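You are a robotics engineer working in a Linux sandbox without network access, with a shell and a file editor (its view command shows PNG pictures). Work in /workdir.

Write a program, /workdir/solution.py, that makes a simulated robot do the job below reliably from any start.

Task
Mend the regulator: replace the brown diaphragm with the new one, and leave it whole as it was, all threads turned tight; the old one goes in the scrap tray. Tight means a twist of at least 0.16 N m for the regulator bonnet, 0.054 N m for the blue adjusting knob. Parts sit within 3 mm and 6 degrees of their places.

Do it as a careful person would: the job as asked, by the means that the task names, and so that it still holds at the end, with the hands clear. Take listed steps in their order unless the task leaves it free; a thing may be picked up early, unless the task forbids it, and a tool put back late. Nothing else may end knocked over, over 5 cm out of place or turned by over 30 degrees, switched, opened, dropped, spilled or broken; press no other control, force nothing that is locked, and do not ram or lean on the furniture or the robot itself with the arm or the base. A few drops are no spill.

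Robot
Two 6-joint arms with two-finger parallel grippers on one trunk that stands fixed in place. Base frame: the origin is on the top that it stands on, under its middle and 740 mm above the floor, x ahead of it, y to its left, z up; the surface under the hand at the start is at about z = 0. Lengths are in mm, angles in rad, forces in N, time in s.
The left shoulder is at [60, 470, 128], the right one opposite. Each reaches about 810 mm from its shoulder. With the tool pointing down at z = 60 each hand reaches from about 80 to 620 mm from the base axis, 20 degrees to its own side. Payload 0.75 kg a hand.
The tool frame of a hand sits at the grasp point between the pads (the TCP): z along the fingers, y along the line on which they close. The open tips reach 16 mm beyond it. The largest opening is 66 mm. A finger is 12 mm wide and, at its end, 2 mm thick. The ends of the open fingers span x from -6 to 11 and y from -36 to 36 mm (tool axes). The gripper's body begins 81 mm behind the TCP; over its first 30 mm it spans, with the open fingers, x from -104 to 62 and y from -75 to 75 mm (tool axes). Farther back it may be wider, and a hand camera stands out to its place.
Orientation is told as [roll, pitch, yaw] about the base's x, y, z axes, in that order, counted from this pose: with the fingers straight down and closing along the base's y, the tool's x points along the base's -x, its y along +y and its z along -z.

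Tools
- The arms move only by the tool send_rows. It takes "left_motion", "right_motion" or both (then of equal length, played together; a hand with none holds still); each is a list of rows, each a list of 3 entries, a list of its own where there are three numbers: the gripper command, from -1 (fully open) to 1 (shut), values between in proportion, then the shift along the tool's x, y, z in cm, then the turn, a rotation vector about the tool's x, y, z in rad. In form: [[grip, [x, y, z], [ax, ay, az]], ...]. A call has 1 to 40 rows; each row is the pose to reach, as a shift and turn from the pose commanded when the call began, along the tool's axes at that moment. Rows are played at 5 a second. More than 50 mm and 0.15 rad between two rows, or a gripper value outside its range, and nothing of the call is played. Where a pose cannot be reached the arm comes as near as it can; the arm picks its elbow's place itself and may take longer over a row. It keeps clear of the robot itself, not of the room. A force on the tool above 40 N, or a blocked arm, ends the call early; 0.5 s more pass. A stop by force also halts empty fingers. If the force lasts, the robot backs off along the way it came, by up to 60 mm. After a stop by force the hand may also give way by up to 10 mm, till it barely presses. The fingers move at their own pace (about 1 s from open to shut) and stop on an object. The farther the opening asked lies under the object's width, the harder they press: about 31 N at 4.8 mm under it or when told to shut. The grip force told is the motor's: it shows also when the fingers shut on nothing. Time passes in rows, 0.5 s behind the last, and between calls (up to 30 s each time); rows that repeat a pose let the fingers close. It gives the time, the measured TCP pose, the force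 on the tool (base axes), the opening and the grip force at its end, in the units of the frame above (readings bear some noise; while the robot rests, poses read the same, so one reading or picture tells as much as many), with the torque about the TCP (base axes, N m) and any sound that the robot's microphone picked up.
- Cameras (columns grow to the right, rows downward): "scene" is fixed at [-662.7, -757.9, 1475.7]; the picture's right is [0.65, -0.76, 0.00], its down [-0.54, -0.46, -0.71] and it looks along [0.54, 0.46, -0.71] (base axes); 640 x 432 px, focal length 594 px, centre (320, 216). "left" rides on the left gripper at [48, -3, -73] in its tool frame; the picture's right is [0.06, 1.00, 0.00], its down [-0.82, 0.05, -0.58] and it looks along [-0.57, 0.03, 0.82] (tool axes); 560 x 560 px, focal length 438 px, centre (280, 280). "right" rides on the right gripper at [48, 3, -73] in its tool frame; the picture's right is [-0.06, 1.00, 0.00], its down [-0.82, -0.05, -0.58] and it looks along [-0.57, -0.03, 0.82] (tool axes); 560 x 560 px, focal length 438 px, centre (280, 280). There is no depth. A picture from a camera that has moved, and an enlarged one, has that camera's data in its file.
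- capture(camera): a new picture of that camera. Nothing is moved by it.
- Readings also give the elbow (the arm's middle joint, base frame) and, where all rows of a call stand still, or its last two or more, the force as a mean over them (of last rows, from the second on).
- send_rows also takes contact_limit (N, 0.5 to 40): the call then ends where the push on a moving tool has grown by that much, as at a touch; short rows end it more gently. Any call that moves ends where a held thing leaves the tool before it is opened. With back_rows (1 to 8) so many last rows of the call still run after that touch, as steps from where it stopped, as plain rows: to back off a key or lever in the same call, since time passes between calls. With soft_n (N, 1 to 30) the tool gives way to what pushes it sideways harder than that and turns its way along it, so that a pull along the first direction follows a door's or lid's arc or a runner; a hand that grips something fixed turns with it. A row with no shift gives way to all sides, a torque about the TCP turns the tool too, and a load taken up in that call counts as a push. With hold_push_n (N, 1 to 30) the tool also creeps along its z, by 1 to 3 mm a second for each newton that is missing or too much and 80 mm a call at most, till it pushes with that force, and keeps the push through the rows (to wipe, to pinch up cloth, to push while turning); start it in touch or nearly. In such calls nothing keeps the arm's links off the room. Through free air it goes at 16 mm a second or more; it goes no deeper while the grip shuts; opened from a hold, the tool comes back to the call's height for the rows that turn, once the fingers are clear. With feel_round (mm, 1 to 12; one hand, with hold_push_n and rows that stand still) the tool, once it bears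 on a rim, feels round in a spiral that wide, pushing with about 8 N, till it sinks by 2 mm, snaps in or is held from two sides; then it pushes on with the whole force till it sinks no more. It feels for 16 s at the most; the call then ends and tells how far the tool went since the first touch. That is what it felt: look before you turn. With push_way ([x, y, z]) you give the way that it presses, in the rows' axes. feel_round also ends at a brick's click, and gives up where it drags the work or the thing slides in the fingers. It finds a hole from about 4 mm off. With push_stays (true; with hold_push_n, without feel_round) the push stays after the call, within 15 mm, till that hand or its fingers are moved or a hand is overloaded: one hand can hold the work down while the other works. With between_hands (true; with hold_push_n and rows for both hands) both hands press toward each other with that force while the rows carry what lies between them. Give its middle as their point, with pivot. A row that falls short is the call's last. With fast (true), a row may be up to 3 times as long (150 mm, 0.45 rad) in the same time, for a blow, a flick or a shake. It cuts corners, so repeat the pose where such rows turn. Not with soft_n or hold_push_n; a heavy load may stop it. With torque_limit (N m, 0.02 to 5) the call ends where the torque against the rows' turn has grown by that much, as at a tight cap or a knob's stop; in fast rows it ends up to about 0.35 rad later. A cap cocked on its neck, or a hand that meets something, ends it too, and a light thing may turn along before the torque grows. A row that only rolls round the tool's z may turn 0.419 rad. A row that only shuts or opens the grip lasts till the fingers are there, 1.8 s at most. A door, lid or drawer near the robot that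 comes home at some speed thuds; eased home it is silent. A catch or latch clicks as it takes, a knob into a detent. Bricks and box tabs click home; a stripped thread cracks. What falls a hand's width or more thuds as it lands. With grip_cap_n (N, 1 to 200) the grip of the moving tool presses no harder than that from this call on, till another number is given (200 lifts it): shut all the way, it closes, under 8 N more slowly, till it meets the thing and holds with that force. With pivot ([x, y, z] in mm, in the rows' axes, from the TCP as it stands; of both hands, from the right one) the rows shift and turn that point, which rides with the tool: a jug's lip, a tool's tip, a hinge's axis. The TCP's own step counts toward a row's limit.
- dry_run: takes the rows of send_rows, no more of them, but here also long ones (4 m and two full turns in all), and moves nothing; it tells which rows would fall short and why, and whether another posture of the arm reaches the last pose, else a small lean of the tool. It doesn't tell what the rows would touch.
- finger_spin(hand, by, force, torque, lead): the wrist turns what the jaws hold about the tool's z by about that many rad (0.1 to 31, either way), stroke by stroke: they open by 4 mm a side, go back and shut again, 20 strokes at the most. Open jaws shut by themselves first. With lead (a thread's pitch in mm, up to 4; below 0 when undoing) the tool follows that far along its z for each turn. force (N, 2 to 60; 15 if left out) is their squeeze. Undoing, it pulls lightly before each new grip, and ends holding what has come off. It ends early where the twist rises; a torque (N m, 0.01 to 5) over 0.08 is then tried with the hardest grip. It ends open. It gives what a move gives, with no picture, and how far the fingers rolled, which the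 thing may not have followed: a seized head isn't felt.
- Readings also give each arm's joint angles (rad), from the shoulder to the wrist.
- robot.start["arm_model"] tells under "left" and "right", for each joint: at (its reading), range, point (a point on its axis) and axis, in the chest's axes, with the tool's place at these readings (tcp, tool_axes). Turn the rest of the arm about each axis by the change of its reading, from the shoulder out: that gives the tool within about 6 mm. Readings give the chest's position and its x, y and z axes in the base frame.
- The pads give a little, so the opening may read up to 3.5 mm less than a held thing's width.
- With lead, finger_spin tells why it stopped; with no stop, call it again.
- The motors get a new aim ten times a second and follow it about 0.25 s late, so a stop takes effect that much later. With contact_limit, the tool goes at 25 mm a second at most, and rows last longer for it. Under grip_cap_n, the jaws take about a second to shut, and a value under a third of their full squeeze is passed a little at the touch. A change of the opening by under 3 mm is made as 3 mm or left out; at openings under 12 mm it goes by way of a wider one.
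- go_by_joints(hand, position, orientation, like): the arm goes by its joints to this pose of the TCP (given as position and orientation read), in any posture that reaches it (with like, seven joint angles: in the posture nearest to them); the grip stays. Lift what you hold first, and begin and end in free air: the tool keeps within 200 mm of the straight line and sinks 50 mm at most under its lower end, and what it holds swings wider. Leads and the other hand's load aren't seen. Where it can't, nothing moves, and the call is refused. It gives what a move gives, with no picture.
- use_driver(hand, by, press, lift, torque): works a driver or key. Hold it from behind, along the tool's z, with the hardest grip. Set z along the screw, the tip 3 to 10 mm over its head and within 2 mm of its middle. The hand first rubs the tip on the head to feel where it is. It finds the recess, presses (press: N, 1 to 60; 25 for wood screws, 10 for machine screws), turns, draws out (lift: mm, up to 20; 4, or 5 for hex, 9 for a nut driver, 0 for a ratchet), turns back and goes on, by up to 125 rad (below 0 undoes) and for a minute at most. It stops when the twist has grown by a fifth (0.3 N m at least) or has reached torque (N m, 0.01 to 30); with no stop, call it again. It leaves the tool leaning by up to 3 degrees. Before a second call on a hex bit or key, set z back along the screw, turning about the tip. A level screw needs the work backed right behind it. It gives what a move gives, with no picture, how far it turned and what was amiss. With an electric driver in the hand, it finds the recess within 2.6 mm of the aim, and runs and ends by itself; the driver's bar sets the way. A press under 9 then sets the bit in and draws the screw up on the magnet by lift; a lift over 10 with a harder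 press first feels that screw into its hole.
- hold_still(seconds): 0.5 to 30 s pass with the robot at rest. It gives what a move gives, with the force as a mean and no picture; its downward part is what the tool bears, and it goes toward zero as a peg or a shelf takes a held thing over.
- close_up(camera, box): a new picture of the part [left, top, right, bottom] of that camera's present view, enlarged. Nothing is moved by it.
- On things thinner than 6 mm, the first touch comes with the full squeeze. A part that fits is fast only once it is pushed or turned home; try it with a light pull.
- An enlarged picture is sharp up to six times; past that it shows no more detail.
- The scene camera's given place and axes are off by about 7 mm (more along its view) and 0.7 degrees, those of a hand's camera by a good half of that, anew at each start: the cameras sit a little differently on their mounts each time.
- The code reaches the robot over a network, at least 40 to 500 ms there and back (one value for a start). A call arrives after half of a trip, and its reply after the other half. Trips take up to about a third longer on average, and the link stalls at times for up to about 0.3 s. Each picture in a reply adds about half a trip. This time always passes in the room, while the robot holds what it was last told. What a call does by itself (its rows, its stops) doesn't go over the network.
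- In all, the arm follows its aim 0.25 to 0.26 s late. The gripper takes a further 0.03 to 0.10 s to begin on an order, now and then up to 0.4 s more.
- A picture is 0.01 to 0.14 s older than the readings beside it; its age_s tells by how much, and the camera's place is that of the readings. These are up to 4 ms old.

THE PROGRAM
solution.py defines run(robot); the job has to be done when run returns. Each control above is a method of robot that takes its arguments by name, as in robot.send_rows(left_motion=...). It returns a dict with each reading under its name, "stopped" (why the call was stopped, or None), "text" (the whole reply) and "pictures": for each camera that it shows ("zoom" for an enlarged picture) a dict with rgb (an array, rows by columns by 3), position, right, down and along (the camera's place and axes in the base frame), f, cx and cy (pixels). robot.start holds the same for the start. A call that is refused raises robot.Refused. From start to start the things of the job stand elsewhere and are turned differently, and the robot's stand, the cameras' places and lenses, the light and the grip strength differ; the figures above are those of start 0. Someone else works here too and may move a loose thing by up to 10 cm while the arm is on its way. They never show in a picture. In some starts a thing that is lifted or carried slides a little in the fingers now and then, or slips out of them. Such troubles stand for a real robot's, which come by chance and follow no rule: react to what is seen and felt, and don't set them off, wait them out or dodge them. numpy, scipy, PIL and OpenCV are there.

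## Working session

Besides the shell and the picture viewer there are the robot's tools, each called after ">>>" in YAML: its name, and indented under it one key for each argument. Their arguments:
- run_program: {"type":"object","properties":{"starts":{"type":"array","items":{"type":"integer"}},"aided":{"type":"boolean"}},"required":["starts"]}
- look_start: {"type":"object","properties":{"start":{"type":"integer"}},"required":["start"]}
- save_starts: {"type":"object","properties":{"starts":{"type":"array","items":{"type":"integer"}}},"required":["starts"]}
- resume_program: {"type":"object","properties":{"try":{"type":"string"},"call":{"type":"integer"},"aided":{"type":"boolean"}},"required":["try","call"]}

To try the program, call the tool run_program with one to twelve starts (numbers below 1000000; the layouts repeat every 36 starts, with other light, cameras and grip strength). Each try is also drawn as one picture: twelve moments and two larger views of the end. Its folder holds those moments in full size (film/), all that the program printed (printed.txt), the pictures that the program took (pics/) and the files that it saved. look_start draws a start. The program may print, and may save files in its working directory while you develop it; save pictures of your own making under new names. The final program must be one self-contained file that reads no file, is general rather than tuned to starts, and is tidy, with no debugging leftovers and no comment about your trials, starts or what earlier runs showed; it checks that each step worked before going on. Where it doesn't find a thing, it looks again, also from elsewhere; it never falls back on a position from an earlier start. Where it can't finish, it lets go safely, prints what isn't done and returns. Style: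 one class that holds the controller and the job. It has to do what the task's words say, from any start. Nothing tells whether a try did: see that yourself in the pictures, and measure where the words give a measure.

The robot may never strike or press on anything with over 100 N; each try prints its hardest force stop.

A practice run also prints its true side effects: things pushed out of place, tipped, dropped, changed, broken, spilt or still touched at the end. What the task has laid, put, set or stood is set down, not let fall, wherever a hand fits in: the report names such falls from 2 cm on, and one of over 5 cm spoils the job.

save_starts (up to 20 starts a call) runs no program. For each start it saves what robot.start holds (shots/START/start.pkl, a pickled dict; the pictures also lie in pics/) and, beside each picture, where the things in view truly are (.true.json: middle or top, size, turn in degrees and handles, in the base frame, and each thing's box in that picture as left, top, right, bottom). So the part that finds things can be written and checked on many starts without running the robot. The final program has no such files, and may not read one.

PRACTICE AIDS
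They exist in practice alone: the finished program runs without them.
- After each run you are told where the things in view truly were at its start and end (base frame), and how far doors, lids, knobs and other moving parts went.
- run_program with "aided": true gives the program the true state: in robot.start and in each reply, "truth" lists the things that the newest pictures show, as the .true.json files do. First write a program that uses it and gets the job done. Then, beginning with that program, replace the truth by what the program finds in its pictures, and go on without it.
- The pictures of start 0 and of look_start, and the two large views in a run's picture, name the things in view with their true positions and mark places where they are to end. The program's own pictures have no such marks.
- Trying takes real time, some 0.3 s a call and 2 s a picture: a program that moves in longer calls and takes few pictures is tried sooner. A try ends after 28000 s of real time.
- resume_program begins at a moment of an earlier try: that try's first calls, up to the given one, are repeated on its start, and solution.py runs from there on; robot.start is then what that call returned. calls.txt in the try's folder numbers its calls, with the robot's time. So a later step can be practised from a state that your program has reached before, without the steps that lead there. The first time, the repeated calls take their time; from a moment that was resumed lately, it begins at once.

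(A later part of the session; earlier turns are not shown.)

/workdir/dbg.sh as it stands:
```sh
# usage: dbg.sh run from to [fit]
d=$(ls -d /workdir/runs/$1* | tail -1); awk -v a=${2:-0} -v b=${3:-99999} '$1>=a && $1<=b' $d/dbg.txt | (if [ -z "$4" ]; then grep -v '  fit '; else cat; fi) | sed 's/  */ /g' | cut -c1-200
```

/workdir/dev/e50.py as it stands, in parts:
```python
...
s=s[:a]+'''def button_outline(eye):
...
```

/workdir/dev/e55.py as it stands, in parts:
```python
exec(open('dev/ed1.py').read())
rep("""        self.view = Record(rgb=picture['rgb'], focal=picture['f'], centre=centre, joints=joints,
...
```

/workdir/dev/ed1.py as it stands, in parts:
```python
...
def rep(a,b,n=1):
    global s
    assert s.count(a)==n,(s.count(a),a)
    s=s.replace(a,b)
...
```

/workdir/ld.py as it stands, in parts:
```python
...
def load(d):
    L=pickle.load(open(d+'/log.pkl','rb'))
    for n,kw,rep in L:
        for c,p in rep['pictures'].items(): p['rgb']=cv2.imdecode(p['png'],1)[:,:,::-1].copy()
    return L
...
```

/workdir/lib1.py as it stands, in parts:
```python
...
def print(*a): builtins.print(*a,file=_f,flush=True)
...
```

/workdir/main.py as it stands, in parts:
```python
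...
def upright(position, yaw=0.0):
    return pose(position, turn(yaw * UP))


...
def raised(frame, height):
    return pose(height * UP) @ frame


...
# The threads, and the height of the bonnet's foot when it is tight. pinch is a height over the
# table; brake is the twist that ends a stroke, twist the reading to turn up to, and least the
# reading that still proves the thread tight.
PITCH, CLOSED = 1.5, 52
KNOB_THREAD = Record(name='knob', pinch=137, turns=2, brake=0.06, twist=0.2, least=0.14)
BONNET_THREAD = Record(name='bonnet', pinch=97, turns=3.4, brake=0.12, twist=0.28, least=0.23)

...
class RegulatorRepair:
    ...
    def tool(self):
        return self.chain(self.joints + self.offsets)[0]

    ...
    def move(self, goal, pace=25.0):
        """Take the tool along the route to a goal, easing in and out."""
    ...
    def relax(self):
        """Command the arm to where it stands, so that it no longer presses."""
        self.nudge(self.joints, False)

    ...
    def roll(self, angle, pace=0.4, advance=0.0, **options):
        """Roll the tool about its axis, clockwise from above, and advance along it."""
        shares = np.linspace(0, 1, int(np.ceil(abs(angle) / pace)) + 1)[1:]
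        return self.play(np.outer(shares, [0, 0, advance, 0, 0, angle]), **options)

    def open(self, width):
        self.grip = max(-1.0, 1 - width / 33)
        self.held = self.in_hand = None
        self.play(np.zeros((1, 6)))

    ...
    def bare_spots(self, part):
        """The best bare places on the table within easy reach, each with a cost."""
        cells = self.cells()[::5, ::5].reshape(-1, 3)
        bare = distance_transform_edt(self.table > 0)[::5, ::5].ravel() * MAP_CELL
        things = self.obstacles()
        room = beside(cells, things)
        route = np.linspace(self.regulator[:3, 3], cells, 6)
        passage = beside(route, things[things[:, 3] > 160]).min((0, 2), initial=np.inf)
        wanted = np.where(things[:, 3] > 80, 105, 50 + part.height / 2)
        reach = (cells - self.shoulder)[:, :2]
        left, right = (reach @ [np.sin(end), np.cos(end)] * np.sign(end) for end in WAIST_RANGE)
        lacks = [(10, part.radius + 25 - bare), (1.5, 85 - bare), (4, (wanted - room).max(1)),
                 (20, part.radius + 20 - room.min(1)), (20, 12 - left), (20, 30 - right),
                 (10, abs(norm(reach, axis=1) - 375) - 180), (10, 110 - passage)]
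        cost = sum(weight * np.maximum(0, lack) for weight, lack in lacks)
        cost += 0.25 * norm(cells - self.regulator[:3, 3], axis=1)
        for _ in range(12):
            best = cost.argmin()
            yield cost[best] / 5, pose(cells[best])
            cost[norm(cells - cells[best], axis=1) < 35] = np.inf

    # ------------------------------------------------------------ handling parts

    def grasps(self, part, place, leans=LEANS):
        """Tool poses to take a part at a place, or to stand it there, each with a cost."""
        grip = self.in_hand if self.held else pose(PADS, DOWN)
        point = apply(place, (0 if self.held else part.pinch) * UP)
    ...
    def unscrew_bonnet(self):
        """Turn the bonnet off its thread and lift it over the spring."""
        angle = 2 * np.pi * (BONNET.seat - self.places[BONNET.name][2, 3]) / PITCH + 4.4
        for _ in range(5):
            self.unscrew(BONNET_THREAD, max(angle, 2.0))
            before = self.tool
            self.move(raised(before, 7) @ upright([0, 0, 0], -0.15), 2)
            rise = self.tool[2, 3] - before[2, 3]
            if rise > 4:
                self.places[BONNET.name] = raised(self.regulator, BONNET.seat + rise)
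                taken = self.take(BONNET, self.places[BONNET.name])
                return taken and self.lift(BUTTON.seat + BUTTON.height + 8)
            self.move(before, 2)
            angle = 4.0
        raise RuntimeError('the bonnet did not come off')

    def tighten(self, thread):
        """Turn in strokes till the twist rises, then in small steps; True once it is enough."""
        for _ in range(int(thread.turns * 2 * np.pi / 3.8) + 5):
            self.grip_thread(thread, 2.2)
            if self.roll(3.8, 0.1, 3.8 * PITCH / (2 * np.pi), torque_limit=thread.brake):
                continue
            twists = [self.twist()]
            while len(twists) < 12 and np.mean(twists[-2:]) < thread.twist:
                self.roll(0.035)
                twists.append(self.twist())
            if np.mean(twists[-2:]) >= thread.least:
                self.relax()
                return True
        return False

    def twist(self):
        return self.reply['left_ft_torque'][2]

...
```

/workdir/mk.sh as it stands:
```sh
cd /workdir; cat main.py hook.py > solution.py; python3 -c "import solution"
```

```bash
cd /workdir && ls runs/050_start95; tail -60 runs/050_start95/dbg.txt | cut -c1-230
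```

```text
calls.txt
dbg.txt
film
film.png
log.pkl
pics
printed.txt
solution.py
 487      roll -3.80 -> True q6 2.18 T[0.01, -0.07, -0.04] F[-1.7, 2.7, -2.1] <[252.  225.6 106.6] t-0.9 y74>
 487      settle -> True n=0 at <[252.  225.6 106.6] t-0.9 y74> err [0.2 0.4 0.5] F[-1.7, 2.7, -2.1]
 488      shut 200 -> None gap 38.9 force 20.6
 489     !! stopped in row 38 (left hand): the torque grew by the amount asked; the commanded pose is now the measured one stopped in row 38 (left hand): the torque grew by the amount asked; the commanded pose is now the measured 
 489        TRUE regulator bonnet [250.0, 220.0, 84.0] tilt 0 [52.0, 116.0]
 489        TRUE blue adjusting knob [250.0, 220.0, 132.0] tilt 0 [112.0, 152.0]
 489      roll 3.80 0.10 0.91 -> False q6 -1.47 T[-0.03, 0.19, -0.17] F[2.8, -1.9, 0.2] <[252.4 227.5 105.8] t-0.7 y-135>
 490      roll 0.04 -> True q6 -1.48 T[0.23, 0.02, 0.12] F[-0.5, -0.2, 0.8] <[252.4 227.6 105.7] t-0.6 y-135>
 491      roll 0.04 -> True q6 -1.49 T[-0.06, 0.06, 0.29] F[1.1, -1.8, -0.4] <[252.4 227.5 105.7] t-0.6 y-136>
 492      roll 0.04 -> True q6 -1.52 T[-0.15, -0.02, 0.26] F[-2.4, 3.6, 1.1] <[252.4 227.5 105.7] t-0.5 y-138>
 493      roll 0.04 -> True q6 -1.56 T[0.02, 0.15, 0.3] F[-0.1, -0.6, 0.1] <[252.4 227.5 105.7] t-0.7 y-140>
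 494   < tighten -> True 
 496      move -> True n=1 at <[254.9 225.4 186.3] t-1.0 y-138> err [-1.6  1.3 -6.3] F[1.2, -1.4, -6.5]
 500      move -> True n=4 at <[252.  225.3 181.5] t-0.7 y2> err [ 0.3  0.7 -1.4] F[-0.6, 0.9, 1.0]
 501       fit regula fit(<[252.  226.3   0.1] t0.0 y1> 78 0.99)
 501      site view -> <[252.  226.3   0.1] t0.0 y1> 
 501      fit knob_o fit(<[252.  226.4  52.6] t0.0 y1> 69 0.82)
 501     knob_height -> 152.47 
 501  < close_bonnet -> None 
 501  > close_knob t=902.3
 501   > tighten knob t=902.3
 503      roll -1.29 -> True q6 2.20 T[-0.04, -0.05, 0.01] F[0.4, -1.0, 0.8] <[252.3 225.8 181.4] t-0.6 y76>
 504      move -> True n=1 at <[252.6 225.7 150.2] t-0.4 y76> err [-0.3  0.3 -3.1] F[0.7, 0.2, 5.2]
 505      settle -> True n=1 at <[252.3 226.2 148.1] t-0.1 y77> err [-0.1 -0.2 -1. ] F[-4.4, 4.5, -1.8]
 506      shut 200 -> None gap 40.6 force 20.8
 507        TRUE blue adjusting knob [250.0, 220.0, 131.0] tilt 0 [111.0, 151.0]
 507      roll 3.80 0.10 0.91 -> True q6 -1.57 T[0.08, -0.16, -0.01] F[-0.6, 1.4, 3.2] <[252.4 227.  147. ] t-0.5 y-141>
 509      roll -3.77 -> True q6 2.19 T[0.05, 0.0, -0.04] F[-1.7, 3.3, -1.8] <[252.6 226.5 146.8] t-0.4 y75>
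 509      settle -> True n=0 at <[252.6 226.5 146.8] t-0.4 y75> err [-0.3 -0.5  0.3] F[-1.7, 3.3, -1.8]
 510      shut 200 -> None gap 40.3 force 20.6
 511        TRUE blue adjusting knob [250.0, 220.0, 130.0] tilt 0 [110.0, 150.0]
 511      roll 3.80 0.10 0.91 -> True q6 -1.60 T[0.33, 0.1, 0.0] F[1.9, -2.1, 7.1] <[252.5 226.9 145.9] t-0.6 y-142>
 513      roll -3.80 -> True q6 2.19 T[-0.1, -0.16, -0.04] F[-1.3, 1.0, -1.7] <[252.7 226.1 145.7] t-0.5 y75>
 513      settle -> True n=0 at <[252.7 226.1 145.7] t-0.5 y75> err [-0.5 -0.1  1.4] F[-1.3, 1.0, -1.7]
 514      shut 200 -> None gap 40.8 force 21.1
 515        TRUE blue adjusting knob [250.0, 220.0, 129.0] tilt 0 [109.0, 149.0]
 515      roll 3.80 0.10 0.91 -> True q6 -1.59 T[-0.01, -0.19, 0.0] F[-2.1, 2.8, -0.3] <[252.7 227.3 144.7] t-0.7 y-142>
 517      roll -3.80 -> True q6 2.19 T[0.07, -0.06, -0.02] F[-2.7, 3.1, -0.7] <[252.5 225.5 145. ] t-0.5 y75>
 518      settle -> True n=1 at <[252.6 225.5 148.1] t-0.1 y75> err [-0.3  0.5 -1. ] F[2.5, -3.3, -4.3]
 519      shut 200 -> None gap 40.3 force 21.0
 520     !! stopped in row 11 (left hand): the torque grew by the amount asked; the commanded pose is now the measured one stopped in row 11 (left hand): the torque grew by the amount asked; the commanded pose is now the measured 
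 520      roll 3.80 0.10 0.91 -> False q6 1.25 T[-0.25, 0.16, -0.04] F[1.1, -0.8, 0.9] <[250.  226.  148.9] t-0.3 y21>
 521      roll 0.04 -> True q6 1.24 T[-0.54, -0.1, 0.15] F[-1.3, 0.4, 0.0] <[250.  226.1 148.9] t-0.2 y20>
 522      roll 0.04 -> True q6 1.21 T[-0.61, -0.24, 0.14] F[-1.5, 1.3, 0.0] <[250.  226.1 148.9] t-0.2 y18>
 523      roll 0.04 -> True q6 1.17 T[-0.63, -0.25, 0.17] F[-1.6, 2.1, 0.1] <[250.  226.1 148.9] t-0.2 y16>
 524      roll 0.04 -> True q6 1.14 T[-0.71, -0.23, 0.13] F[-2.2, 0.6, -0.5] <[250.  226.2 148.9] t-0.2 y14>
 525      roll 0.04 -> True q6 1.10 T[-0.63, -0.2, 0.15] F[0.0, 1.1, -0.3] <[249.9 226.3 148.9] t-0.2 y12>
 526      roll 0.04 -> True q6 1.07 T[-0.7, -0.23, 0.21] F[-1.3, 2.5, 0.5] <[249.9 226.3 148.9] t-0.2 y10>
 527      roll 0.04 -> True q6 1.04 T[-0.6, -0.2, 0.22] F[-1.6, 1.6, -0.4] <[249.9 226.4 148.9] t-0.3 y9>
 528   < tighten -> True 
 530      move -> True n=1 at <[251.6 225.9 181.5] t-0.7 y8> err [-1.4  0.6 -1.5] F[0.9, -2.7, -6.3]
 531      move -> True n=1 at <[252.  225.5 180.5] t-0.1 y1> err [ 0.2  0.5 -0.5] F[-4.3, 5.0, -1.9]
 532       fit regula fit(<[251.9 226.1   0.2] t0.0 y1> 74 1.00)
 532      site view -> <[251.9 226.1   0.2] t0.0 y1> 
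 532      fit knob_o fit(<[251.9 226.3  49.7] t0.0 y1> 68 0.81)
 532     knob_height -> 149.47 
 532  < close_knob -> None 
 532  > withdraw t=984.6
 534     move -> True n=1 at <[252.6 226.7 260.1] t-0.3 y0> err [-0.  -1.2 -0.1] F[-5.4, 5.9, -5.6]
 534  < withdraw -> None 
```

```bash
cd /workdir && for r in runs/050_start8[5-9] runs/050_start9[0-5] runs/049*; do echo == $r; awk '/> tighten knob/{f=1} f&&/(roll 0.04|-> False)/{print}' $r/dbg.txt | sed -E 's/.*q6 ([-0-9.]+) T\[([^]]*)\].*/\1(\2)/' | tr '\n' ' '; echo; done | cut -c1-400; cat runs/050_start95/printed.txt | tail -30
```

```text
== runs/050_start85
1.16(0.46, 0.11, -0.11) 1.14(-0.06, -0.17, 0.09) 1.11(0.21, -0.04, 0.1) 1.08(0.15, -0.03, 0.14) 1.05(0.12, -0.06, 0.1) 1.01(-0.06, -0.21, 0.14) 0.98(0.06, -0.04, 0.11) 0.94(-0.08, -0.19, 0.09) 0.91(0.14, -0.02, 0.09) 0.89(0.08, -0.27, 0.32) 
== runs/050_start86
1.07(0.32, 0.12, -0.07) 1.07(0.34, 0.05, 0.15) 1.03(-0.01, -0.25, 0.08) 1.00(0.4, 0.1, 0.18) 0.97(0.52, 0.13, 0.25) 
== runs/050_start87
0.54(-0.23, -0.02, -0.11) 0.54(0.06, -0.37, 0.17) 0.52(-0.22, -0.14, 0.34) 
== runs/050_start88
1.00(-0.1, 0.08, -0.12) 1.00(0.09, 0.17, 0.15) 0.98(0.24, 0.19, 0.28) 
== runs/050_start89
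1.19(-0.83, -0.07, -0.12) 1.18(-0.35, 0.12, 0.14) 1.14(-0.44, 0.11, 0.17) 1.11(-0.66, 0.01, 0.12) 1.08(-0.35, 0.24, 0.16) 1.06(-0.38, 0.13, 0.3) 
== runs/050_start90
1.00(-0.42, -0.31, -0.18) 1.00(-0.52, -0.01, 0.05) 0.99(-0.16, 0.19, 0.37) 
== runs/050_start91

== runs/050_start92
1.18(-0.46, -0.13, -0.16) 1.17(-0.26, -0.12, 0.09) 1.13(-0.21, -0.07, 0.08) 1.10(-0.05, 0.01, 0.11) 1.06(-0.21, -0.17, 0.11) 1.03(-0.22, -0.11, 0.12) 1.00(-0.22, -0.06, 0.11) 0.96(-0.14, -0.06, 0.18) 0.94(-0.14, -0.16, 0.3) 
== runs/050_start93
1.23(0.36, 0.47, -0.08) 1.23(0.13, 0.2, 0.13) 1.19(0.15, 0.25, 0.11) 1.16(0.12, 0.18, 0.13) 1.12(0.1, 0.15, 0.18) 1.09(0.05, 0.13, 0.17) 1.05(0.03, 0.09, 0.17) 1.02(0.2, 0.28, 0.13) 1.00(0.08, 0.05, 0.35) 
== runs/050_start94
0.81(0.4, 0.24, -0.12) 0.81(0.64, 0.06, 0.15) 0.79(0.58, -0.03, 0.28) 
== runs/050_start95
1.25(-0.25, 0.16, -0.04) 1.24(-0.54, -0.1, 0.15) 1.21(-0.61, -0.24, 0.14) 1.17(-0.63, -0.25, 0.17) 1.14(-0.71, -0.23, 0.13) 1.10(-0.63, -0.2, 0.15) 1.07(-0.7, -0.23, 0.21) 1.04(-0.6, -0.2, 0.22) 
== runs/049_start14
1.08(0.57, 0.29, -0.06) 1.08(0.61, 0.19, 0.19) 1.05(0.42, -0.08, 0.09) 1.01(0.6, 0.13, 0.16) 0.98(0.46, -0.09, 0.15) 0.96(0.41, -0.24, 0.31) 
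== runs/049_start2
1.04(0.58, 0.09, -0.1) 1.03(1.0, -0.01, 0.15) 1.01(0.1, 0.1, 0.22) 0.99(0.11, -0.02, 0.3) 
== runs/049_start20
1.14(-0.3, -0.05, -0.12) 1.13(-0.28, 0.0, 0.08) 1.10(-0.17, 0.03, 0.12) 1.07(-0.19, 0.01, 0.11) 1.02(-0.06, 0.02, 0.15) 0.99(-0.1, 0.03, 0.16) 0.96(0.0, 0.08, 0.17) 0.94(-0.1, 0.02, 0.28) 
== runs/049_start63
1.19(0.08, -0.04, -0.1) 1.19(-0.18, -0.13, 0.11) 1.16(-0.11, -0.1, 0.14) 1.12(-0.03, -0.04, 0.12) 1.08(-0.25, -0.14, 0.17) 1.05(-0.13, -0.14, 0.2) 1.03(-0.07, -0.13, 0.23) 
The regulator is mended.
calls 535 t 988.8 cpu 26
```

```bash
cd /workdir && for r in runs/050_start8[5-9] runs/050_start9[02-5] runs/049*; do echo -n "${r#runs/} "; awk '/> tighten bonnet/{f=1} /< tighten/{f=0} f&&/(roll 0.04|-> False)/{print}' $r/dbg.txt | sed -E 's/.*q6 ([-0-9.]+) T\[[^,]*,[^,]*, ([^]]*)\].*/\1(\2)/' | tr '\n' ' '; echo; done | cut -c1-300; grep -n "torque\|twist" runs/050_start95/calls.txt | tail -3 | cut -c1-300; ls exp*.py; head -30 exp3.py exp4.py
```

```text
050_start85 1.95(-0.27) 1.96(0.01) 1.95(0.23) 1.91(0.27) 1.87(0.29) 
050_start86 1.91(-0.09) 1.91(0.05) 1.90(0.28) 1.86(0.28) 
050_start87 -1.23(-0.17) -1.23(0.13) -1.25(0.24) -1.29(0.24) -1.32(0.24) -1.35(0.28) -1.38(0.35) 
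050_start88 2.00(-0.19) 2.00(0.07) 1.98(0.31) 1.95(0.25) 
050_start89 -1.27(-0.21) -1.27(0.07) -1.28(0.26) -1.32(0.25) -1.35(0.27) -1.39(0.34) 
050_start90 -1.58(-0.33) -1.58(0.01) -1.58(0.32) -1.61(0.35) 
050_start92 1.88(-0.16) 1.88(0.08) 1.86(0.26) 1.83(0.26) 1.79(0.26) 1.76(0.27) 1.73(0.36) 
050_start93 -1.33(-0.17) -1.34(0.05) -1.35(0.27) -1.38(0.26) -1.43(0.14) -1.47(0.18) -1.48(0.3) -1.52(0.31) 
050_start94 -1.57(-0.05) -1.58(0.17) -1.62(0.17) -1.64(0.29) -1.67(0.32) 
050_start95 -1.47(-0.17) -1.48(0.12) -1.49(0.29) -1.52(0.26) -1.56(0.3) 
049_start14 -1.30(-0.11) -1.30(0.18) -1.33(0.2) -1.36(0.23) -1.39(0.33) 
049_start2 -1.27(-0.15) -1.28(0.1) -1.30(0.21) -1.32(0.27) -1.36(0.27) -1.39(0.32) 
049_start20 1.95(-0.06) 1.95(0.15) 1.93(0.3) 1.91(0.34) 
049_start63 1.93(-0.21) 1.93(0.12) 1.91(0.26) 1.88(0.26) 1.84(0.3) 
exp1.py
exp2.py
exp3.py
exp4.py
==> exp3.py <==

# ---- experiment: drops of bonnet and diaphragm
def _true(job,name):
    for n,k,r in _D.robot.log[::-1]:
        for t in r.get('truth',[]):
            if t['name']==name and 'centre' in t: return t['centre'],t.get('tilt')
def _inject(job,part,h):
    job.move(raised(job.tool,h-(job.tool@job.in_hand)[2,3]),8)
    g=job.grip;job.grip=1-(part.width+5)/33;job.play(np.zeros((1,6)));job.grip=g;job.play(np.zeros((2,6)))
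    _p('INJECT',part.name,h)
    t=_true(job,{'bonnet':'regulator bonnet'}.get(part.name,part.name));print(part.name,h,t,'gap',job.reply['left_finger_gap'],end='; ')
    return t[1]<10
def _exp(job):
    job.prepare()
    def drops(part,hs):
        hs=list(hs)
        def deliver(p):
            ok=_inject(job,p,hs.pop(0));job.inspect()
            return True if not ok else not hs
        job.bring(part,deliver)
    try:
        drops(NEW,(35,55))
        job.back_off_knob()
        drops(BONNET,(85,115))
        job.bring(BONNET,job.park)
        drops(BONNET,(30,45,58))
    except RuntimeError as e: print('FAILED',e)
    job.withdraw()
RegulatorRepair.run=_exp

==> exp4.py <==

# ---- experiment: what is the commanded pose after go_by_joints / a shortfall
def _exp(job):
    def show(tag):
        c=job.solve(job.aim,job.joints);print(tag,'cmd-q',((c-job.joints)*1e3).round(),'pos',job.tool[:3,3].round(1))
    def tour(tag):
        for x,y,yaw in ((210,300,-1.57),(260,300,0.5),(210,300,-2.6)):
            job.move(job.stance([x,y,250],yaw));show(tag)
    def gbj(goal):
        rep=job.robot.go_by_joints(hand='left',position=goal[:3,3].tolist(),orientation=Rotation.from_matrix(goal[:3,:3]@DOWN).as_euler('xyz').tolist())
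        job.note(rep);job.aim=goal;print([l for l in rep['text'].split('\n') if not l.startswith(('left_','right_','chest'))])
    tour('before');tour('before')
    gbj(job.aim);show('same')
    job.play(np.zeros((2,6)));show('zero rows')
    tour('after')
    job.aim=job.aim@pose([8,0,0],turn([0.03,0.02,0]))
    tour('spoilt')
    gbj(read_pose(job.reply));show('same');job.play(np.zeros((2,6)));show('zero rows')
    tour('mended');tour('mended')
    job.move(job.stance([60,200,200],-1.5));print(job.move(job.stance([130,700,200],1.2)),job.reply['text'][-200:]);show('short')
    try: gbj(read_pose(job.reply))
    except job.robot.Refused as e: print('refused',e)
    show('same');tour('last')
RegulatorRepair.run=_exp
```

```bash
cd /workdir && cat > t42.py <<'E'
import pickle,sys,glob,os
for d in sorted(glob.glob('runs/050*')+glob.glob('runs/049*')):
    if not os.path.exists(d+'/log.pkl'): continue
    L=pickle.load(open(d+'/log.pkl','rb'))
    seq={}
    for i,(n,k,r) in enumerate(L):
        for t in r.get('truth',[]):
            if t['name'] in('regulator bonnet','blue adjusting knob') and 'centre' in t:
                seq.setdefault(t['name'],[]).append((i,t.get('turn'),t['centre'][2]))
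    if not seq: continue
    b=seq['regulator bonnet'];k=seq['blue adjusting knob']
    def comp(s):
        o=[]
        for i,t,z in s[-45:]:
            if not o or o[-1][1]!=t:o.append((i,t))
        return o[-5:]
    print(d[5:],'start',b[0][1],k[0][1],'bonnet',comp(b),'knob end',k[-1][1])
print([ (k,v) for k,v in t.items()])
E
python3 t42.py
```

```text
049_start14 start None None bonnet [(640, None)] knob end None
049_start2 start None None bonnet [(677, None)] knob end None
049_start20 start None None bonnet [(564, None)] knob end None
049_start63 start None None bonnet [(601, None)] knob end None
050_start85 start None None bonnet [(510, None)] knob end None
050_start86 start None None bonnet [(580, None)] knob end None
050_start87 start None None bonnet [(605, None)] knob end None
050_start88 start None None bonnet [(542, None)] knob end None
050_start89 start None None bonnet [(554, None)] knob end None
050_start90 start None None bonnet [(672, None)] knob end None
050_start91 start None None bonnet [(135, None)] knob end None
050_start92 start None None bonnet [(574, None)] knob end None
050_start93 start None None bonnet [(540, None)] knob end None
050_start94 start None None bonnet [(532, None)] knob end None
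050_start95 start None None bonnet [(490, None)] knob end None
[('name', 'hose chart'), ('centre', [630.0, -550.0, 148.0]), ('size', [420.0, 103.0, 296.0]), ('yaw', -90.0), ('tilt', 0), ('foot_top_z', [0.0, 296.0])]
```

```bash
cd /workdir && sed -i "s/t.get('turn')/t.get('yaw')/" t42.py && python3 t42.py | cut -c1-220
```

```text
049_start14 start -90.0 -90.0 bonnet [(640, 22.0), (677, 21.0)] knob end 21.0
049_start2 start -90.0 -90.0 bonnet [(677, 63.0), (678, 62.0), (679, 59.0), (680, 58.0), (714, 57.0)] knob end 57.0
049_start20 start -90.0 -90.0 bonnet [(564, 41.0)] knob end 41.0
049_start63 start -90.0 -90.0 bonnet [(601, 56.0)] knob end 56.0
050_start85 start -90.0 -90.0 bonnet [(510, 38.0), (547, 37.0)] knob end 37.0
050_start86 start -90.0 -90.0 bonnet [(580, 58.0), (581, 57.0), (582, 55.0)] knob end 55.0
050_start87 start -90.0 -90.0 bonnet [(605, 125.0), (606, 123.0), (607, 121.0), (608, 119.0), (639, 118.0)] knob end 118.0
050_start88 start -90.0 -90.0 bonnet [(542, -13.0), (544, -18.0), (546, -19.0), (547, -21.0)] knob end -21.0
050_start89 start -90.0 -90.0 bonnet [(554, 2.0), (556, 1.0), (557, -1.0), (558, -3.0), (559, -5.0)] knob end -5.0
050_start90 start -90.0 -90.0 bonnet [(672, -75.0), (674, -76.0), (707, -78.0)] knob end -78.0
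050_start91 start -90.0 -90.0 bonnet [(135, -90.0)] knob end -90.0
050_start92 start -90.0 -90.0 bonnet [(574, -33.0), (611, -34.0)] knob end -34.0
050_start93 start -90.0 -90.0 bonnet [(540, 26.0)] knob end 26.0
050_start94 start -90.0 -90.0 bonnet [(536, 16.0), (537, 15.0), (538, 13.0), (567, 12.0), (569, 11.0)] knob end 11.0
050_start95 start -90.0 -90.0 bonnet [(490, -3.0), (491, -4.0), (492, -6.0), (493, -8.0)] knob end -5.0
[('name', 'hose chart'), ('centre', [630.0, -550.0, 148.0]), ('size', [420.0, 103.0, 296.0]), ('yaw', -90.0), ('tilt', 0), ('foot_top_z', [0.0, 296.0])]
```

```bash
cd /workdir && sh dbg.sh 050_start87 150 215 | grep -v "site view\|settle -> True" | cut -c1-170 | head -90
```

```text
 152 shut 200 -> None gap 39.3 force 32.4
 153 TRUE regulator bonnet [250.0, 70.0, 86.0] tilt 0 [54.0, 118.0]
 153 TRUE blue adjusting knob [250.0, 70.0, 134.0] tilt 0 [114.0, 154.0]
 153 roll -3.70 0.25 -0.88 -> True q6 1.70 T[-0.58, -0.44, -0.04] F[1.0, -3.1, 0.8] <[248.3 68.1 106.6] t-0.5 y31>
 155 roll 3.69 -> True q6 -1.98 T[-0.07, 0.01, 0.01] F[-0.7, 2.8, -2.7] <[243.9 68.2 106.8] t-1.0 y-180>
 158 shut 200 -> None gap 39.3 force 32.7
 159 TRUE regulator bonnet [250.0, 70.0, 87.0] tilt 0 [55.0, 119.0]
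 159 TRUE blue adjusting knob [250.0, 70.0, 135.0] tilt 0 [115.0, 155.0]
 159 roll -3.70 0.25 -0.88 -> True q6 1.72 T[-0.13, 0.12, -0.06] F[0.5, 1.2, -0.4] <[248. 68.3 107.7] t-0.7 y32>
 161 roll 3.72 -> True q6 -1.99 T[-0.23, -0.05, 0.02] F[0.0, 2.2, -2.3] <[246.6 67.5 108.1] t-0.7 y180>
 163 shut 200 -> None gap 38.9 force 33.6
 164 TRUE regulator bonnet [250.0, 70.0, 88.0] tilt 0 [56.0, 120.0]
 164 TRUE blue adjusting knob [250.0, 70.0, 136.0] tilt 0 [116.0, 156.0]
 164 roll -3.70 0.25 -0.88 -> True q6 1.70 T[-0.37, -0.41, -0.11] F[-2.1, 4.4, 4.4] <[249.1 68.5 108.5] t-0.9 y31>
 166 roll 3.70 -> True q6 -1.98 T[-0.13, -0.12, -0.01] F[-2.5, 2.5, 0.0] <[245.8 66.4 105.3] t-0.9 y180>
 168 shut 200 -> None gap 38.8 force 33.0
 169 TRUE regulator bonnet [248.0, 69.0, 90.0] tilt 4 [55.0, 125.0]
 169 TRUE blue adjusting knob [246.0, 66.0, 138.0] tilt 4 [115.0, 160.0]
 169 roll -3.70 0.25 -0.88 -> True q6 1.71 T[-0.52, -0.08, 0.02] F[2.3, -5.1, -1.3] <[245.9 66.4 107.5] t-0.6 y32>
 169 < unscrew -> None 
 170 TRUE regulator bonnet [248.0, 69.0, 93.0] tilt 5 [58.0, 128.0]
 170 TRUE blue adjusting knob [246.0, 66.0, 141.0] tilt 5 [119.0, 163.0]
 170 move -> True n=1 at <[245.5 66.8 111. ] t-0.9 y40> err [ 0.4 -0.4 3.5] F[2.1, -3.8, -9.8]
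 171 TRUE regulator bonnet [250.0, 70.0, 88.0] tilt 1 [56.0, 121.0]
 171 TRUE blue adjusting knob [249.0, 69.0, 136.0] tilt 1 [116.0, 157.0]
 171 move -> True n=1 at <[247.7 67.2 106.2] t-0.9 y32> err [-1.8 -0.8 1.3] F[5.5, -0.5, 2.9]
 171 > unscrew bonnet 4.00 t=331.3
 172 TRUE regulator bonnet [250.0, 70.0, 88.0] tilt 0 [56.0, 120.0]
 172 TRUE blue adjusting knob [250.0, 70.0, 136.0] tilt 0 [116.0, 156.0]
 173 roll 4.02 -> True q6 -2.30 T[0.0, 0.08, -0.02] F[-0.3, 0.5, 1.6] <[245.7 66.2 105.3] t-0.8 y162>
 177 shut 200 -> None gap 39.3 force 32.8
 178 !! stopped in row 9 (left hand): the force on the tool passed its limit at 40 N (the readings are from after the stop); the commanded pose is now the measured one st
 178 roll -4.00 0.25 -0.95 -> False q6 -0.78 T[-0.13, -0.24, -0.04] F[-3.3, 7.8, 0.3] <[253.7 84.8 107.2] t-3.7 y-111>
 178 < unscrew -> None 
 179 !! None stops so far: 1, the hardest at 40 N
 179 TRUE regulator bonnet [252.0, 68.0, 103.0] tilt 2 [70.0, 136.0]
 179 TRUE blue adjusting knob [252.0, 69.0, 151.0] tilt 2 [130.0, 171.0]
 179 move -> True n=1 at <[253. 84.1 122.1] t-2.7 y-102> err [ 0.8 0.6 -7.9] F[1.0, 0.8, -8.3]
 180 !! None stops so far: 1, the hardest at 40 N
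 180 TRUE regulator bonnet [250.0, 70.0, 88.0] tilt 0 [56.0, 120.0]
 180 TRUE blue adjusting knob [250.0, 70.0, 136.0] tilt 0 [116.0, 156.0]
 180 < unscrew_bonnet -> False 
 180 > unscrew_bonnet t=347.1
 180 > unscrew bonnet 2.00 t=347.1
 181 !! None stops so far: 1, the hardest at 40 N
 182 !! None stops so far: 1, the hardest at 40 N
 182 roll -0.33 -> True q6 -0.31 T[-0.17, -0.2, -0.04] F[0.6, -0.3, -5.6] <[253.7 82.8 125.4] t-2.4 y-83>
 183 !! None stops so far: 1, the hardest at 40 N
 183 move -> True n=1 at <[245.9 63.8 115.4] t-1.3 y-83> err [-0.1 3.9 -8.7] F[1.1, -0.5, 5.1]
 184 !! None stops so far: 1, the hardest at 40 N
 185 !! None stops so far: 1, the hardest at 40 N
 185 settle -> False n=2 at <[245.7 67.7 110.2] t-0.3 y-83> err [ 0.1 -0. -3.4] F[-3.3, 8.0, -0.7]
 186 !! None stops so far: 1, the hardest at 40 N
 186 shut 200 -> None gap 38.6 force 32.6
 187 !! None stops so far: 1, the hardest at 40 N
 187 roll -2.00 0.25 -0.48 -> True q6 1.67 T[0.73, 0.28, -0.23] F[-5.2, 0.6, -0.3] <[231.8 59.8 109.5] t-0.7 y28>
 187 < unscrew -> None 
 188 !! None stops so far: 1, the hardest at 40 N
 188 TRUE regulator bonnet [249.0, 72.0, 98.0] tilt 0 [66.0, 130.0]
 188 TRUE blue adjusting knob [249.0, 72.0, 146.0] tilt 0 [126.0, 167.0]
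 188 move -> True n=1 at <[232.1 58.9 119.5] t-0.9 y37> err [-0.4 0.9 -3. ] F[1.9, -5.9, -5.9]
 189 !! None stops so far: 1, the hardest at 40 N
 189 TRUE regulator bonnet [250.0, 70.0, 88.0] tilt 0 [56.0, 120.0]
 189 TRUE blue adjusting knob [250.0, 70.0, 136.0] tilt 0 [116.0, 156.0]
 189 < unscrew_bonnet -> False 
 189 > unscrew_bonnet t=362.0
 189 > unscrew bonnet 2.00 t=362.0
 190 !! None stops so far: 1, the hardest at 40 N
 191 !! None stops so far: 1, the hardest at 40 N
 191 roll 2.12 -> True q6 -0.28 T[0.14, 0.22, -0.02] F[4.7, -9.6, -2.0] <[237.8 60.5 122.8] t-1.0 y-83>
 192 !! None stops so far: 1, the hardest at 40 N
 192 move -> True n=1 at <[245.4 67. 110. ] t-0.5 y-83> err [ 0.4 0.7 -3.3] F[1.0, -0.7, 4.2]
 193 !! None stops so far: 1, the hardest at 40 N
 194 !! None stops so far: 1, the hardest at 40 N
 195 !! None stops so far: 1, the hardest at 40 N
 195 shut 200 -> None gap 38.8 force 32.8
 196 !! None stops so far: 1, the hardest at 40 N
 196 roll -2.00 0.25 -0.48 -> True q6 1.69 T[0.08, 0.18, 0.01] F[-0.1, 2.3, 3.1] <[247.5 67.7 106.3] t-0.3 y31>
 196 < unscrew -> None 
 197 !! None stops so far: 1, the hardest at 40 N
 197 TRUE regulator bonnet [251.0, 70.0, 97.0] tilt 0 [65.0, 129.0]
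 197 TRUE blue adjusting knob [250.0, 70.0, 145.0] tilt 0 [125.0, 165.0]
 197 move -> True n=1 at <[247.5 67.6 115. ] t-0.5 y39> err [-0.1 0.1 -1.7] F[4.0, -8.8, -6.5]
 200 !! None stops so far: 1, the hardest at 40 N
 200 TRUE regulator bonnet [251.0, 70.0, 146.0] tilt 0 [114.0, 178.0]
 200 TRUE blue adjusting knob [250.0, 70.0, 194.0] tilt 0 [174.0, 214.0]
 200 move -> True n=2 at <[247. 67.5 164. ] t-0.4 y39> err [0.5 0.2 1.7] F[0.9, -2.6, -9.2]
 200 < unscrew_bonnet -> True 
 201 TRUE brown diaphragm [250.0, 70.0, 66.0] tilt 0 [57.0, 75.0]
 201 inspect -> True in_hand [ 0.63 0.39 50.12] axis [-0.4 -0.2] place <[247.4 67.9 114.1] t0.2 y39>
```

```bash
cd /workdir && for r in runs/04[4-9]* runs/050*; do [ -f $r/dbg.txt ] || continue; awk -v r=${r#runs/} '/> unscrew_bonnet/{f=1} /< unscrew_bonnet/{f=0} f&&/roll -/{match($0,/<\[[^]]*\]/); split(substr($0,RSTART+2,RLENGTH-3),a," "); z0=a[3]} f&&/< unscrew ->/{g=1} g&&/TRUE regulator bonnet/{tz=$0; sub(/.*, /,"",tz)} g&&/ move ->/{match($0,/<\[[^]]*\]/); split(substr($0,RSTART+2,RLENGTH-3),a," "); F=$0; sub(/.*, /,"",F); printf "%.1f(%s) ", a[3]-z0, F; g=0} END{printf "| "}' $r/dbg.txt; done; echo
```

```text
3.5(-8.5]) 6.7(-8.4]) | 6.1(-5.9]) | 5.8(-4.5]) | 4.5(-8.7]) | 5.8(-9.5]) 7.4(-10.0]) 7.6(-7.8]) | 7.2(-7.7]) | 5.9(-9.7]) 7.3(-7.5]) 6.9(-10.1]) | 4.9(-8.7]) | 4.5(-11.1]) | 4.5(-9.7]) | 5.2(-8.2]) | 4.3(-8.4]) | 5.8(-8.1]) | 5.2(-6.2]) | 4.6(-5.9]) | 5.2(-8.1]) | 2.7(-10.0]) 6.7(-8.2]) | 7.0(-8.3]) | | 4.3(-9.7]) | 6.3(-7.7]) | 5.8(-7.7]) | 4.6(-8.3]) | | 4.7(-10.0]) | 5.2(-8.3]) | 3.5(-9.8]) 14.9(-8.3]) 10.0(-5.9]) 8.7(-6.5]) | 5.4(-9.5]) | 6.4(-8.9]) | 8.1(-7.8]) | | 4.3(-6.6]) | 4.8(-9.5]) | 6.3(-6.9]) | 5.2(-9.8]) | 
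```

```bash
cd /workdir && sh dbg.sh 050_start94 172 196 fit | grep -v "site view" | cut -c1-170 | head -70
```

```text
 172 TRUE regulator bonnet [249.0, 172.0, 145.0] tilt 1 [112.0, 177.0]
 172 TRUE brown diaphragm [250.0, 170.0, 66.0] tilt 0 [57.0, 75.0]
 172 fit bonnet fit(<[251.1 178.2 112.7] t0.6 y53> 91 0.81)
 172 fit bonnet fit(<[251.1 178.2 112.7] t0.6 y53> 90 0.80)
 172 inspect -> True in_hand [ 0.41 -0.04 52.54] axis [ 0.1 -0. ] place <[251.1 178.2 112.7] t0.6 y53>
 172 > park bonnet t=287.2
 173 TRUE blue adjusting knob [249.0, 172.0, 193.0] tilt 1 [172.0, 213.0]
 173 choose -> <[250.4 339.8 52.5] t-0.1 y-34> 
 174 TRUE regulator bonnet [249.0, 173.0, 185.0] tilt 1 [153.0, 218.0]
 174 TRUE blue adjusting knob [249.0, 172.0, 233.0] tilt 1 [213.0, 254.0]
 174 move -> True n=1 at <[251.8 178.3 206.4] t-0.8 y53> err [ 0.2 -0.5 1.3] F[0.6, -2.8, -7.7]
 176 TRUE regulator bonnet [248.0, 266.0, 148.0] tilt 13 [109.0, 187.0]
 176 TRUE blue adjusting knob [250.0, 255.0, 195.0] tilt 13 [170.0, 220.0]
 178 TRUE regulator bonnet [258.0, 346.0, 149.0] tilt 13 [110.0, 188.0]
 178 TRUE blue adjusting knob [252.0, 336.0, 196.0] tilt 13 [171.0, 221.0]
 178 move -> True n=4 at <[250. 340.5 208.5] t-0.4 y-34> err [ 0.4 -0.8 -0.7] F[6.0, -4.7, 0.5]
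 180 TRUE regulator bonnet [259.0, 344.0, 53.0] tilt 14 [14.0, 92.0]
 180 TRUE blue adjusting knob [253.0, 335.0, 100.0] tilt 14 [75.0, 125.0]
 180 move -> True n=2 at <[251.4 339. 112.2] t-0.3 y-35> err [-1. 0.8 0.4] F[0.3, -0.4, 3.8]
 181 fit bonnet fit(<[251.5 338.9 59.9] t1.1 y-35> 9 0.08)
 181 fit bonnet fit(<[250.6 339.3 58.2] t0.9 y-35> 12 0.10)
 181 fit bonnet fit(<[250.2 338. 63.1] t0.3 y-35> 10 0.09)
 181 fit bonnet fit(<[251.2 337.4 55.9] t1.3 y-35> 9 0.08)
 181 fit bonnet fit(<[250.5 339. 67.3] t0.7 y-35> 8 0.10)
 181 fit bonnet fit(<[250.5 338.7 49. ] t0.4 y-35> 7 0.06)
 181 fit bonnet fit(<[257.3 335.2 61.7] t11.3 y-35> 11 0.11)
 181 fit bonnet fit(<[243.9 343.6 59.4] t11.1 y-35> 13 0.09)
 181 fit bonnet fit(<[253. 337.1 47.4] t3.0 y-35> 11 0.09)
 181 fit bonnet fit(<[256.1 335. 63.5] t10.2 y-35> 10 0.10)
 181 fit bonnet fit(<[257.5 334.5 55.9] t10.5 y-35> 7 0.06)
 181 fit bonnet fit(<[244.7 342.9 64.1] t10.4 y-35> 8 0.07)
 181 fit bonnet fit(<[245.8 341.7 57.7] t6.9 y-35> 8 0.06)
 181 fit bonnet fit(<[253.2 337.7 41.9] t2.6 y-35> 11 0.09)
 181 fit bonnet fit(<[255.1 336.2 67.2] t9.2 y-35> 4 0.05)
 181 fit bonnet fit(<[257.6 334.5 50.6] t9.5 y-35> 8 0.07)
 181 fit bonnet fit(<[246.6 341.2 67.7] t7.5 y-35> 15 0.16)
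 181 fit bonnet fit(<[245.5 342.6 54.8] t7.5 y-35> 10 0.08)
 181 fit bonnet fit(<[251. 340.9 38.6] t0.7 y-35> 12 0.09)
 181 fit bonnet fit(<[261.9 331.4 61.6] t18.7 y-35> 14 0.12)
 181 fit bonnet fit(<[237.4 347.4 61.8] t20.8 y-35> 8 0.05)
 181 fit bonnet fit(<[258.9 334.8 46. ] t9.5 y-35> 17 0.15)
 181 fit bonnet fit(<[242.9 344.3 47.7] t9.7 y-35> 8 0.06)
 181 fit bonnet fit(<[250.6 339.1 34.2] t0.1 y-35> 8 0.06)
 181 fit bonnet fit(<[261.4 331.1 64.3] t19.6 y-35> 11 0.09)
 181 fit bonnet fit(<[262.6 330.5 57.3] t18.4 y-35> 12 0.10)
 181 fit bonnet fit(<[240.6 346.1 65.8] t18.7 y-35> 9 0.07)
 181 fit bonnet fit(<[239. 347.2 58.3] t17.6 y-35> 10 0.07)
 181 fit bonnet fit(<[259.1 334.5 43.7] t9.7 y-35> 14 0.11)
 181 fit bonnet fit(<[242. 345.4 43.7] t10.4 y-35> 9 0.06)
 181 fit bonnet fit(<[249.4 340. 29.5] t1.4 y-35> 19 0.14)
 181 fit bonnet fit(<[259.5 332.3 68.6] t18.7 y-35> 9 0.08)
 181 fit bonnet fit(<[264.8 329.2 52.3] t19.3 y-35> 12 0.10)
 181 fit bonnet fit(<[240.2 346. 68.8] t20.6 y-35> 6 0.07)
 181 fit bonnet fit(<[237. 348.2 54. ] t18.6 y-35> 6 0.04)
 181 fit bonnet fit(<[258.5 333.7 42. ] t9.3 y-35> 11 0.09)
 181 fit bonnet fit(<[242.1 346.6 38.6] t9.8 y-35> 13 0.09)
 181 fit bonnet fit(<[252.6 337.4 30.3] t2.2 y-35> 20 0.15)
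 181 fit bonnet fit(<[266.3 327.8 62.9] t26.3 y-35> 7 0.07)
 181 fit bonnet fit(<[230.1 353.1 65.2] t33.6 y-35> 12 0.08)
 181 fit bonnet fit(<[264.7 328.6 50.3] t18.9 y-35> 11 0.09)
 181 fit bonnet fit(<[235.6 349.3 51.2] t19.9 y-35> 8 0.06)
 181 fit bonnet fit(<[259.7 334.5 33.9] t8.3 y-35> 19 0.15)
 181 fit bonnet fit(<[241.5 346. 37. ] t9.4 y-35> 13 0.10)
 181 fit bonnet fit(<[254.8 338. 20.7] t2.6 y-35> 41 0.30)
 181 fit bonnet fit(<[266.4 327.6 73.8] t32.1 y-35> 17 0.20)
 181 fit bonnet fit(<[268.8 326.8 59.3] t27.1 y-35> 12 0.11)
 181 fit bonnet fit(<[238.8 347.4 67.6] t23.0 y-34> 7 0.08)
 181 fit bonnet fit(<[233.4 351.2 61.6] t27.5 y-35> 8 0.05)
 181 fit bonnet fit(<[267.4 327.5 44.7] t19.8 y-35> 12 0.09)
 181 fit bonnet fit(<[235.8 348.6 45.7] t17.4 y-35> 9 0.07)
```

```bash
cd /workdir && sh dbg.sh 050_start94 298 330 | grep -v "site view" | cut -c1-170 | head -70
```

```text
 298 move -> True n=1 at <[253.3 175.3 82.1] t-0.1 y1> err [-0.1 0.3 -0.5] F[0.1, -1.0, 5.4]
 299 settle -> True n=1 at <[253.3 175.1 79.7] t-0.3 y1> err [-0.1 0.5 -0.2] F[-1.6, 1.9, 2.2]
 300 seated brown diaphragm <[253.4 175.5 56. ] t0.2 y1> -> True 
 300 detect view brown diaphragm <[253.2 175.6 56.5] t0.0 y0> 40 -> <[253.4 175.5 56.5] t0.0 y0> 
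 301 shut 200 -> None gap 13.5 force 33.3
 303 TRUE brown diaphragm [250.0, 169.0, 83.0] tilt 0 [74.0, 92.0]
 303 move -> True n=1 at <[253.7 175. 95.6] t-0.3 y1> err [-0.2 0.4 0.1] F[1.3, -1.1, -7.3]
 303 < pick -> True 
 304 inspect -> True in_hand [-0.11 0.01 21.6 ] axis [0.4 0.1] place <[253.3 175.2 74.1] t0.4 y1>
 304 > discard brown diaphragm t=450.9
 305 choose -> <[ 226.9 -127.6 29.7] t-11.6 y-92> 
 307 TRUE brown diaphragm [235.0, 11.0, 86.0] tilt 6 [74.0, 98.0]
 309 TRUE brown diaphragm [220.0, -134.0, 87.0] tilt 12 [72.0, 101.0]
 309 move -> True n=4 at <[ 226.9 -127.2 98.4] t-12.1 y-92> err [ 0. -0.5 -0.9] F[-5.9, 20.4, -3.6]
 310 TRUE brown diaphragm [218.0, -133.0, 50.0] tilt 11 [37.0, 63.0]
 310 move -> True n=1 at <[ 226.5 -126.1 62.3] t-10.5 y-92> err [ 0.4 -1.5 10.4] F[4.2, -15.4, 1.5]
 311 inspect -> True in_hand [ 0.29 0.01 17.38] axis [5.8 0.1] place <[ 225.2 -129.2 44.7] t16.3 y-92>
 311 over_tray <[ 226.8 -132.1 4. ] t0.0 y0> -> True 
 311 > set_down brown diaphragm <[ 226.8 -132.1 8.6] t12.0 y-92> t=460.7
 311 move -> False n=0 at <[ 226.5 -126.1 62.3] t-10.5 y-92> err [ 0.3 -4.4 -32.4] F[4.2, -15.4, 1.5]
 311 < set_down -> None 
 311 < discard -> False 
 312 inspect -> True in_hand [-0.16 0.01 21.55] axis [0.7 0. ] place <[ 225.2 -130.4 40.6] t11.2 y-92>
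 312 > discard brown diaphragm t=460.7
 313 choose -> <[ 226.9 -127.7 29.7] t-11.4 y-92> 
 314 TRUE brown diaphragm [218.0, -133.0, 60.0] tilt 11 [47.0, 73.0]
 314 move -> True n=1 at <[ 226.2 -125.8 71.6] t-10.7 y-92> err [ 0.3 -0.3 -3.4] F[-7.4, 21.6, -2.7]
 315 TRUE brown diaphragm [219.0, -136.0, 62.0] tilt 12 [49.0, 75.0]
 315 move -> True n=1 at <[ 227.4 -129.1 74. ] t-11.7 y-92> err [-0.5 1.4 -1.4] F[0.1, 2.3, 1.4]
 316 inspect -> True in_hand [ 0.26 0.01 17.84] axis [ 5. -0.] place <[ 226.4 -132.8 56.4] t16.6 y-92>
 316 over_tray <[ 226.8 -132.1 4. ] t0.0 y0> -> True 
 316 > set_down brown diaphragm <[ 226.8 -132.1 8.6] t12.0 y-92> t=463.5
 316 move -> False n=0 at <[ 227.4 -129.1 74. ] t-11.7 y-92> err [ -0.6 -1.1 -43.7] F[0.1, 2.3, 1.4]
 316 < set_down -> None 
 316 < discard -> False 
 317 inspect -> True in_hand [ 0.3 0.01 17.37] axis [5.8 0.1] place <[ 226.4 -132.6 56.8] t17.4 y-92>
 317 > discard brown diaphragm t=463.5
 318 TRUE brown diaphragm [220.0, -136.0, 62.0] tilt 12 [49.0, 75.0]
 318 choose -> <[ 226.9 -128.1 28.5] t-14.2 y-92> 
 319 TRUE brown diaphragm [219.0, -137.0, 60.0] tilt 14 [46.0, 74.0]
 319 move -> True n=1 at <[ 227.4 -128.6 72. ] t-14.1 y-91> err [-0.5 0.5 -0.6] F[9.1, -29.8, -0.7]
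 320 inspect -> True in_hand [ 0.28 -0.07 17.56] axis [5.5 0.3] place <[ 226.2 -132.9 54.7] t19.8 y-91>
 320 over_tray <[ 226.8 -132.1 4. ] t0.0 y0> -> True 
 320 > set_down brown diaphragm <[ 226.8 -132.1 11.5] t20.1 y-92> t=465.6
 322 TRUE brown diaphragm [218.0, -137.0, 22.0] tilt 15 [8.0, 36.0]
 322 move -> True n=2 at <[ 225.9 -128.9 33.6] t-14.5 y-92> err [ 1. 1. -1.] F[-0.3, 1.0, 3.6]
 323 inspect -> True in_hand [-0.19 0.02 21.85] axis [0.3 0. ] place <[ 224.9 -134.8 12.2] t14.7 y-92>
 324 TRUE brown diaphragm [218.0, -137.0, 20.0] tilt 15 [6.0, 34.0]
 324 creep 11.04 [-0.19 0.02 21.85] -> True n=1 at <[ 225.7 -129. 31.3] t-14.6 y-92> F[-1.3, 3.7, 1.1]
 324 > release brown diaphragm t=469.3
 325 TRUE brown diaphragm [218.0, -138.0, 20.0] tilt 15 [5.0, 34.0]
 326 TRUE brown diaphragm [218.0, -140.0, 13.0] tilt 0 [4.0, 22.0]
 327 move -> True n=1 at <[ 225.4 -119.7 62.2] t-14.2 y-92> err [ 0.1 -1.9 -0.9] F[5.2, -17.3, -3.4]
 328 detect view brown diaphragm <[ 225.6 -134.7 10.2] t14.9 y-92> 40 -> <[ 224.9 -135.7 2.3] t0.1 y-0> 
 328 < release -> <[ 224.9 -135.7 2.3] t0.1 y-0> 
 328 < set_down -> <[ 224.9 -135.7 2.3] t0.1 y-0> 
 328 < discard -> True 
 328 < bring -> None 
 328 > bring new diaphragm g t=473.3
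 328 > pick new diaphragm t=473.3
 330 choose -> <[288.3 0.9 22.2] t-0.0 y5> 
```

```bash
cd /workdir && cp main.py old/main_051a.py && cat dev/ed1.py | head -20 && cat > dev/e56.py <<'E'
exec(open('dev/ed1.py').read())
rep('''            before = self.tool
            self.move(raised(before, 7) @ upright([0, 0, 0], -0.15), 2)
            rise = self.tool[2, 3] - before[2, 3]
            if rise > 4:
''','''            before = self.tool
            for pull in (7, 13):
                self.move(raised(before, pull) @ upright([0, 0, 0], -0.15), 2)
                rise = self.tool[2, 3] - before[2, 3]
                if rise < 1.5:
                    break
            if rise > 6:
''')
rep('''            twists = [self.twist()]
            while len(twists) < 12 and np.mean(twists[-2:]) < thread.twist:
                self.roll(0.035)
                twists.append(self.twist())
            if np.mean(twists[-2:]) >= thread.least:
                self.relax()
                return True
''','''            for _ in range(12):
                before = self.twist()
                self.roll(0.035)
                tight = (before + self.twist()) / 2 >= thread.least
                if tight and self.twist() >= thread.twist:
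                    break
            if tight:
                self.relax()
                return True
''')
rep("brake=0.06, twist=0.2, least=0.14","brake=0.06, twist=0.25, least=0.14")
rep("brake=0.12, twist=0.28, least=0.23","brake=0.12, twist=0.31, least=0.23")
rep('''# table; brake is the twist that ends a stroke, twist the reading to turn up to, and least the
# reading that still proves the thread tight.''','''# table; brake is the twist that ends a stroke, twist the reading to turn up to, and least the
# mean of two readings that proves the thread tight for all the wrist's friction.''')
open('main.py','w').write(s)
E
python3 dev/e56.py && sh mk.sh && python3 -c "import ast;ast.parse(open('solution.py').read())" && awk 'length>100' main.py | wc -l
```

```text
import re
s=open('main.py').read()
def rep(a,b,n=1):
    global s
    assert s.count(a)==n,(s.count(a),a)
    s=s.replace(a,b)
def meth(name,new):
    """replace a whole method (with decorator kept)"""
    global s
    m=re.search(r'    def %s\(.*?(?=\n    (?:def |@|# ---)|\n\ndef run)'%name,s,re.S)
    assert m,name
    s=s[:m.start()]+new.strip('\n')+'\n'+s[m.end():]
0
```

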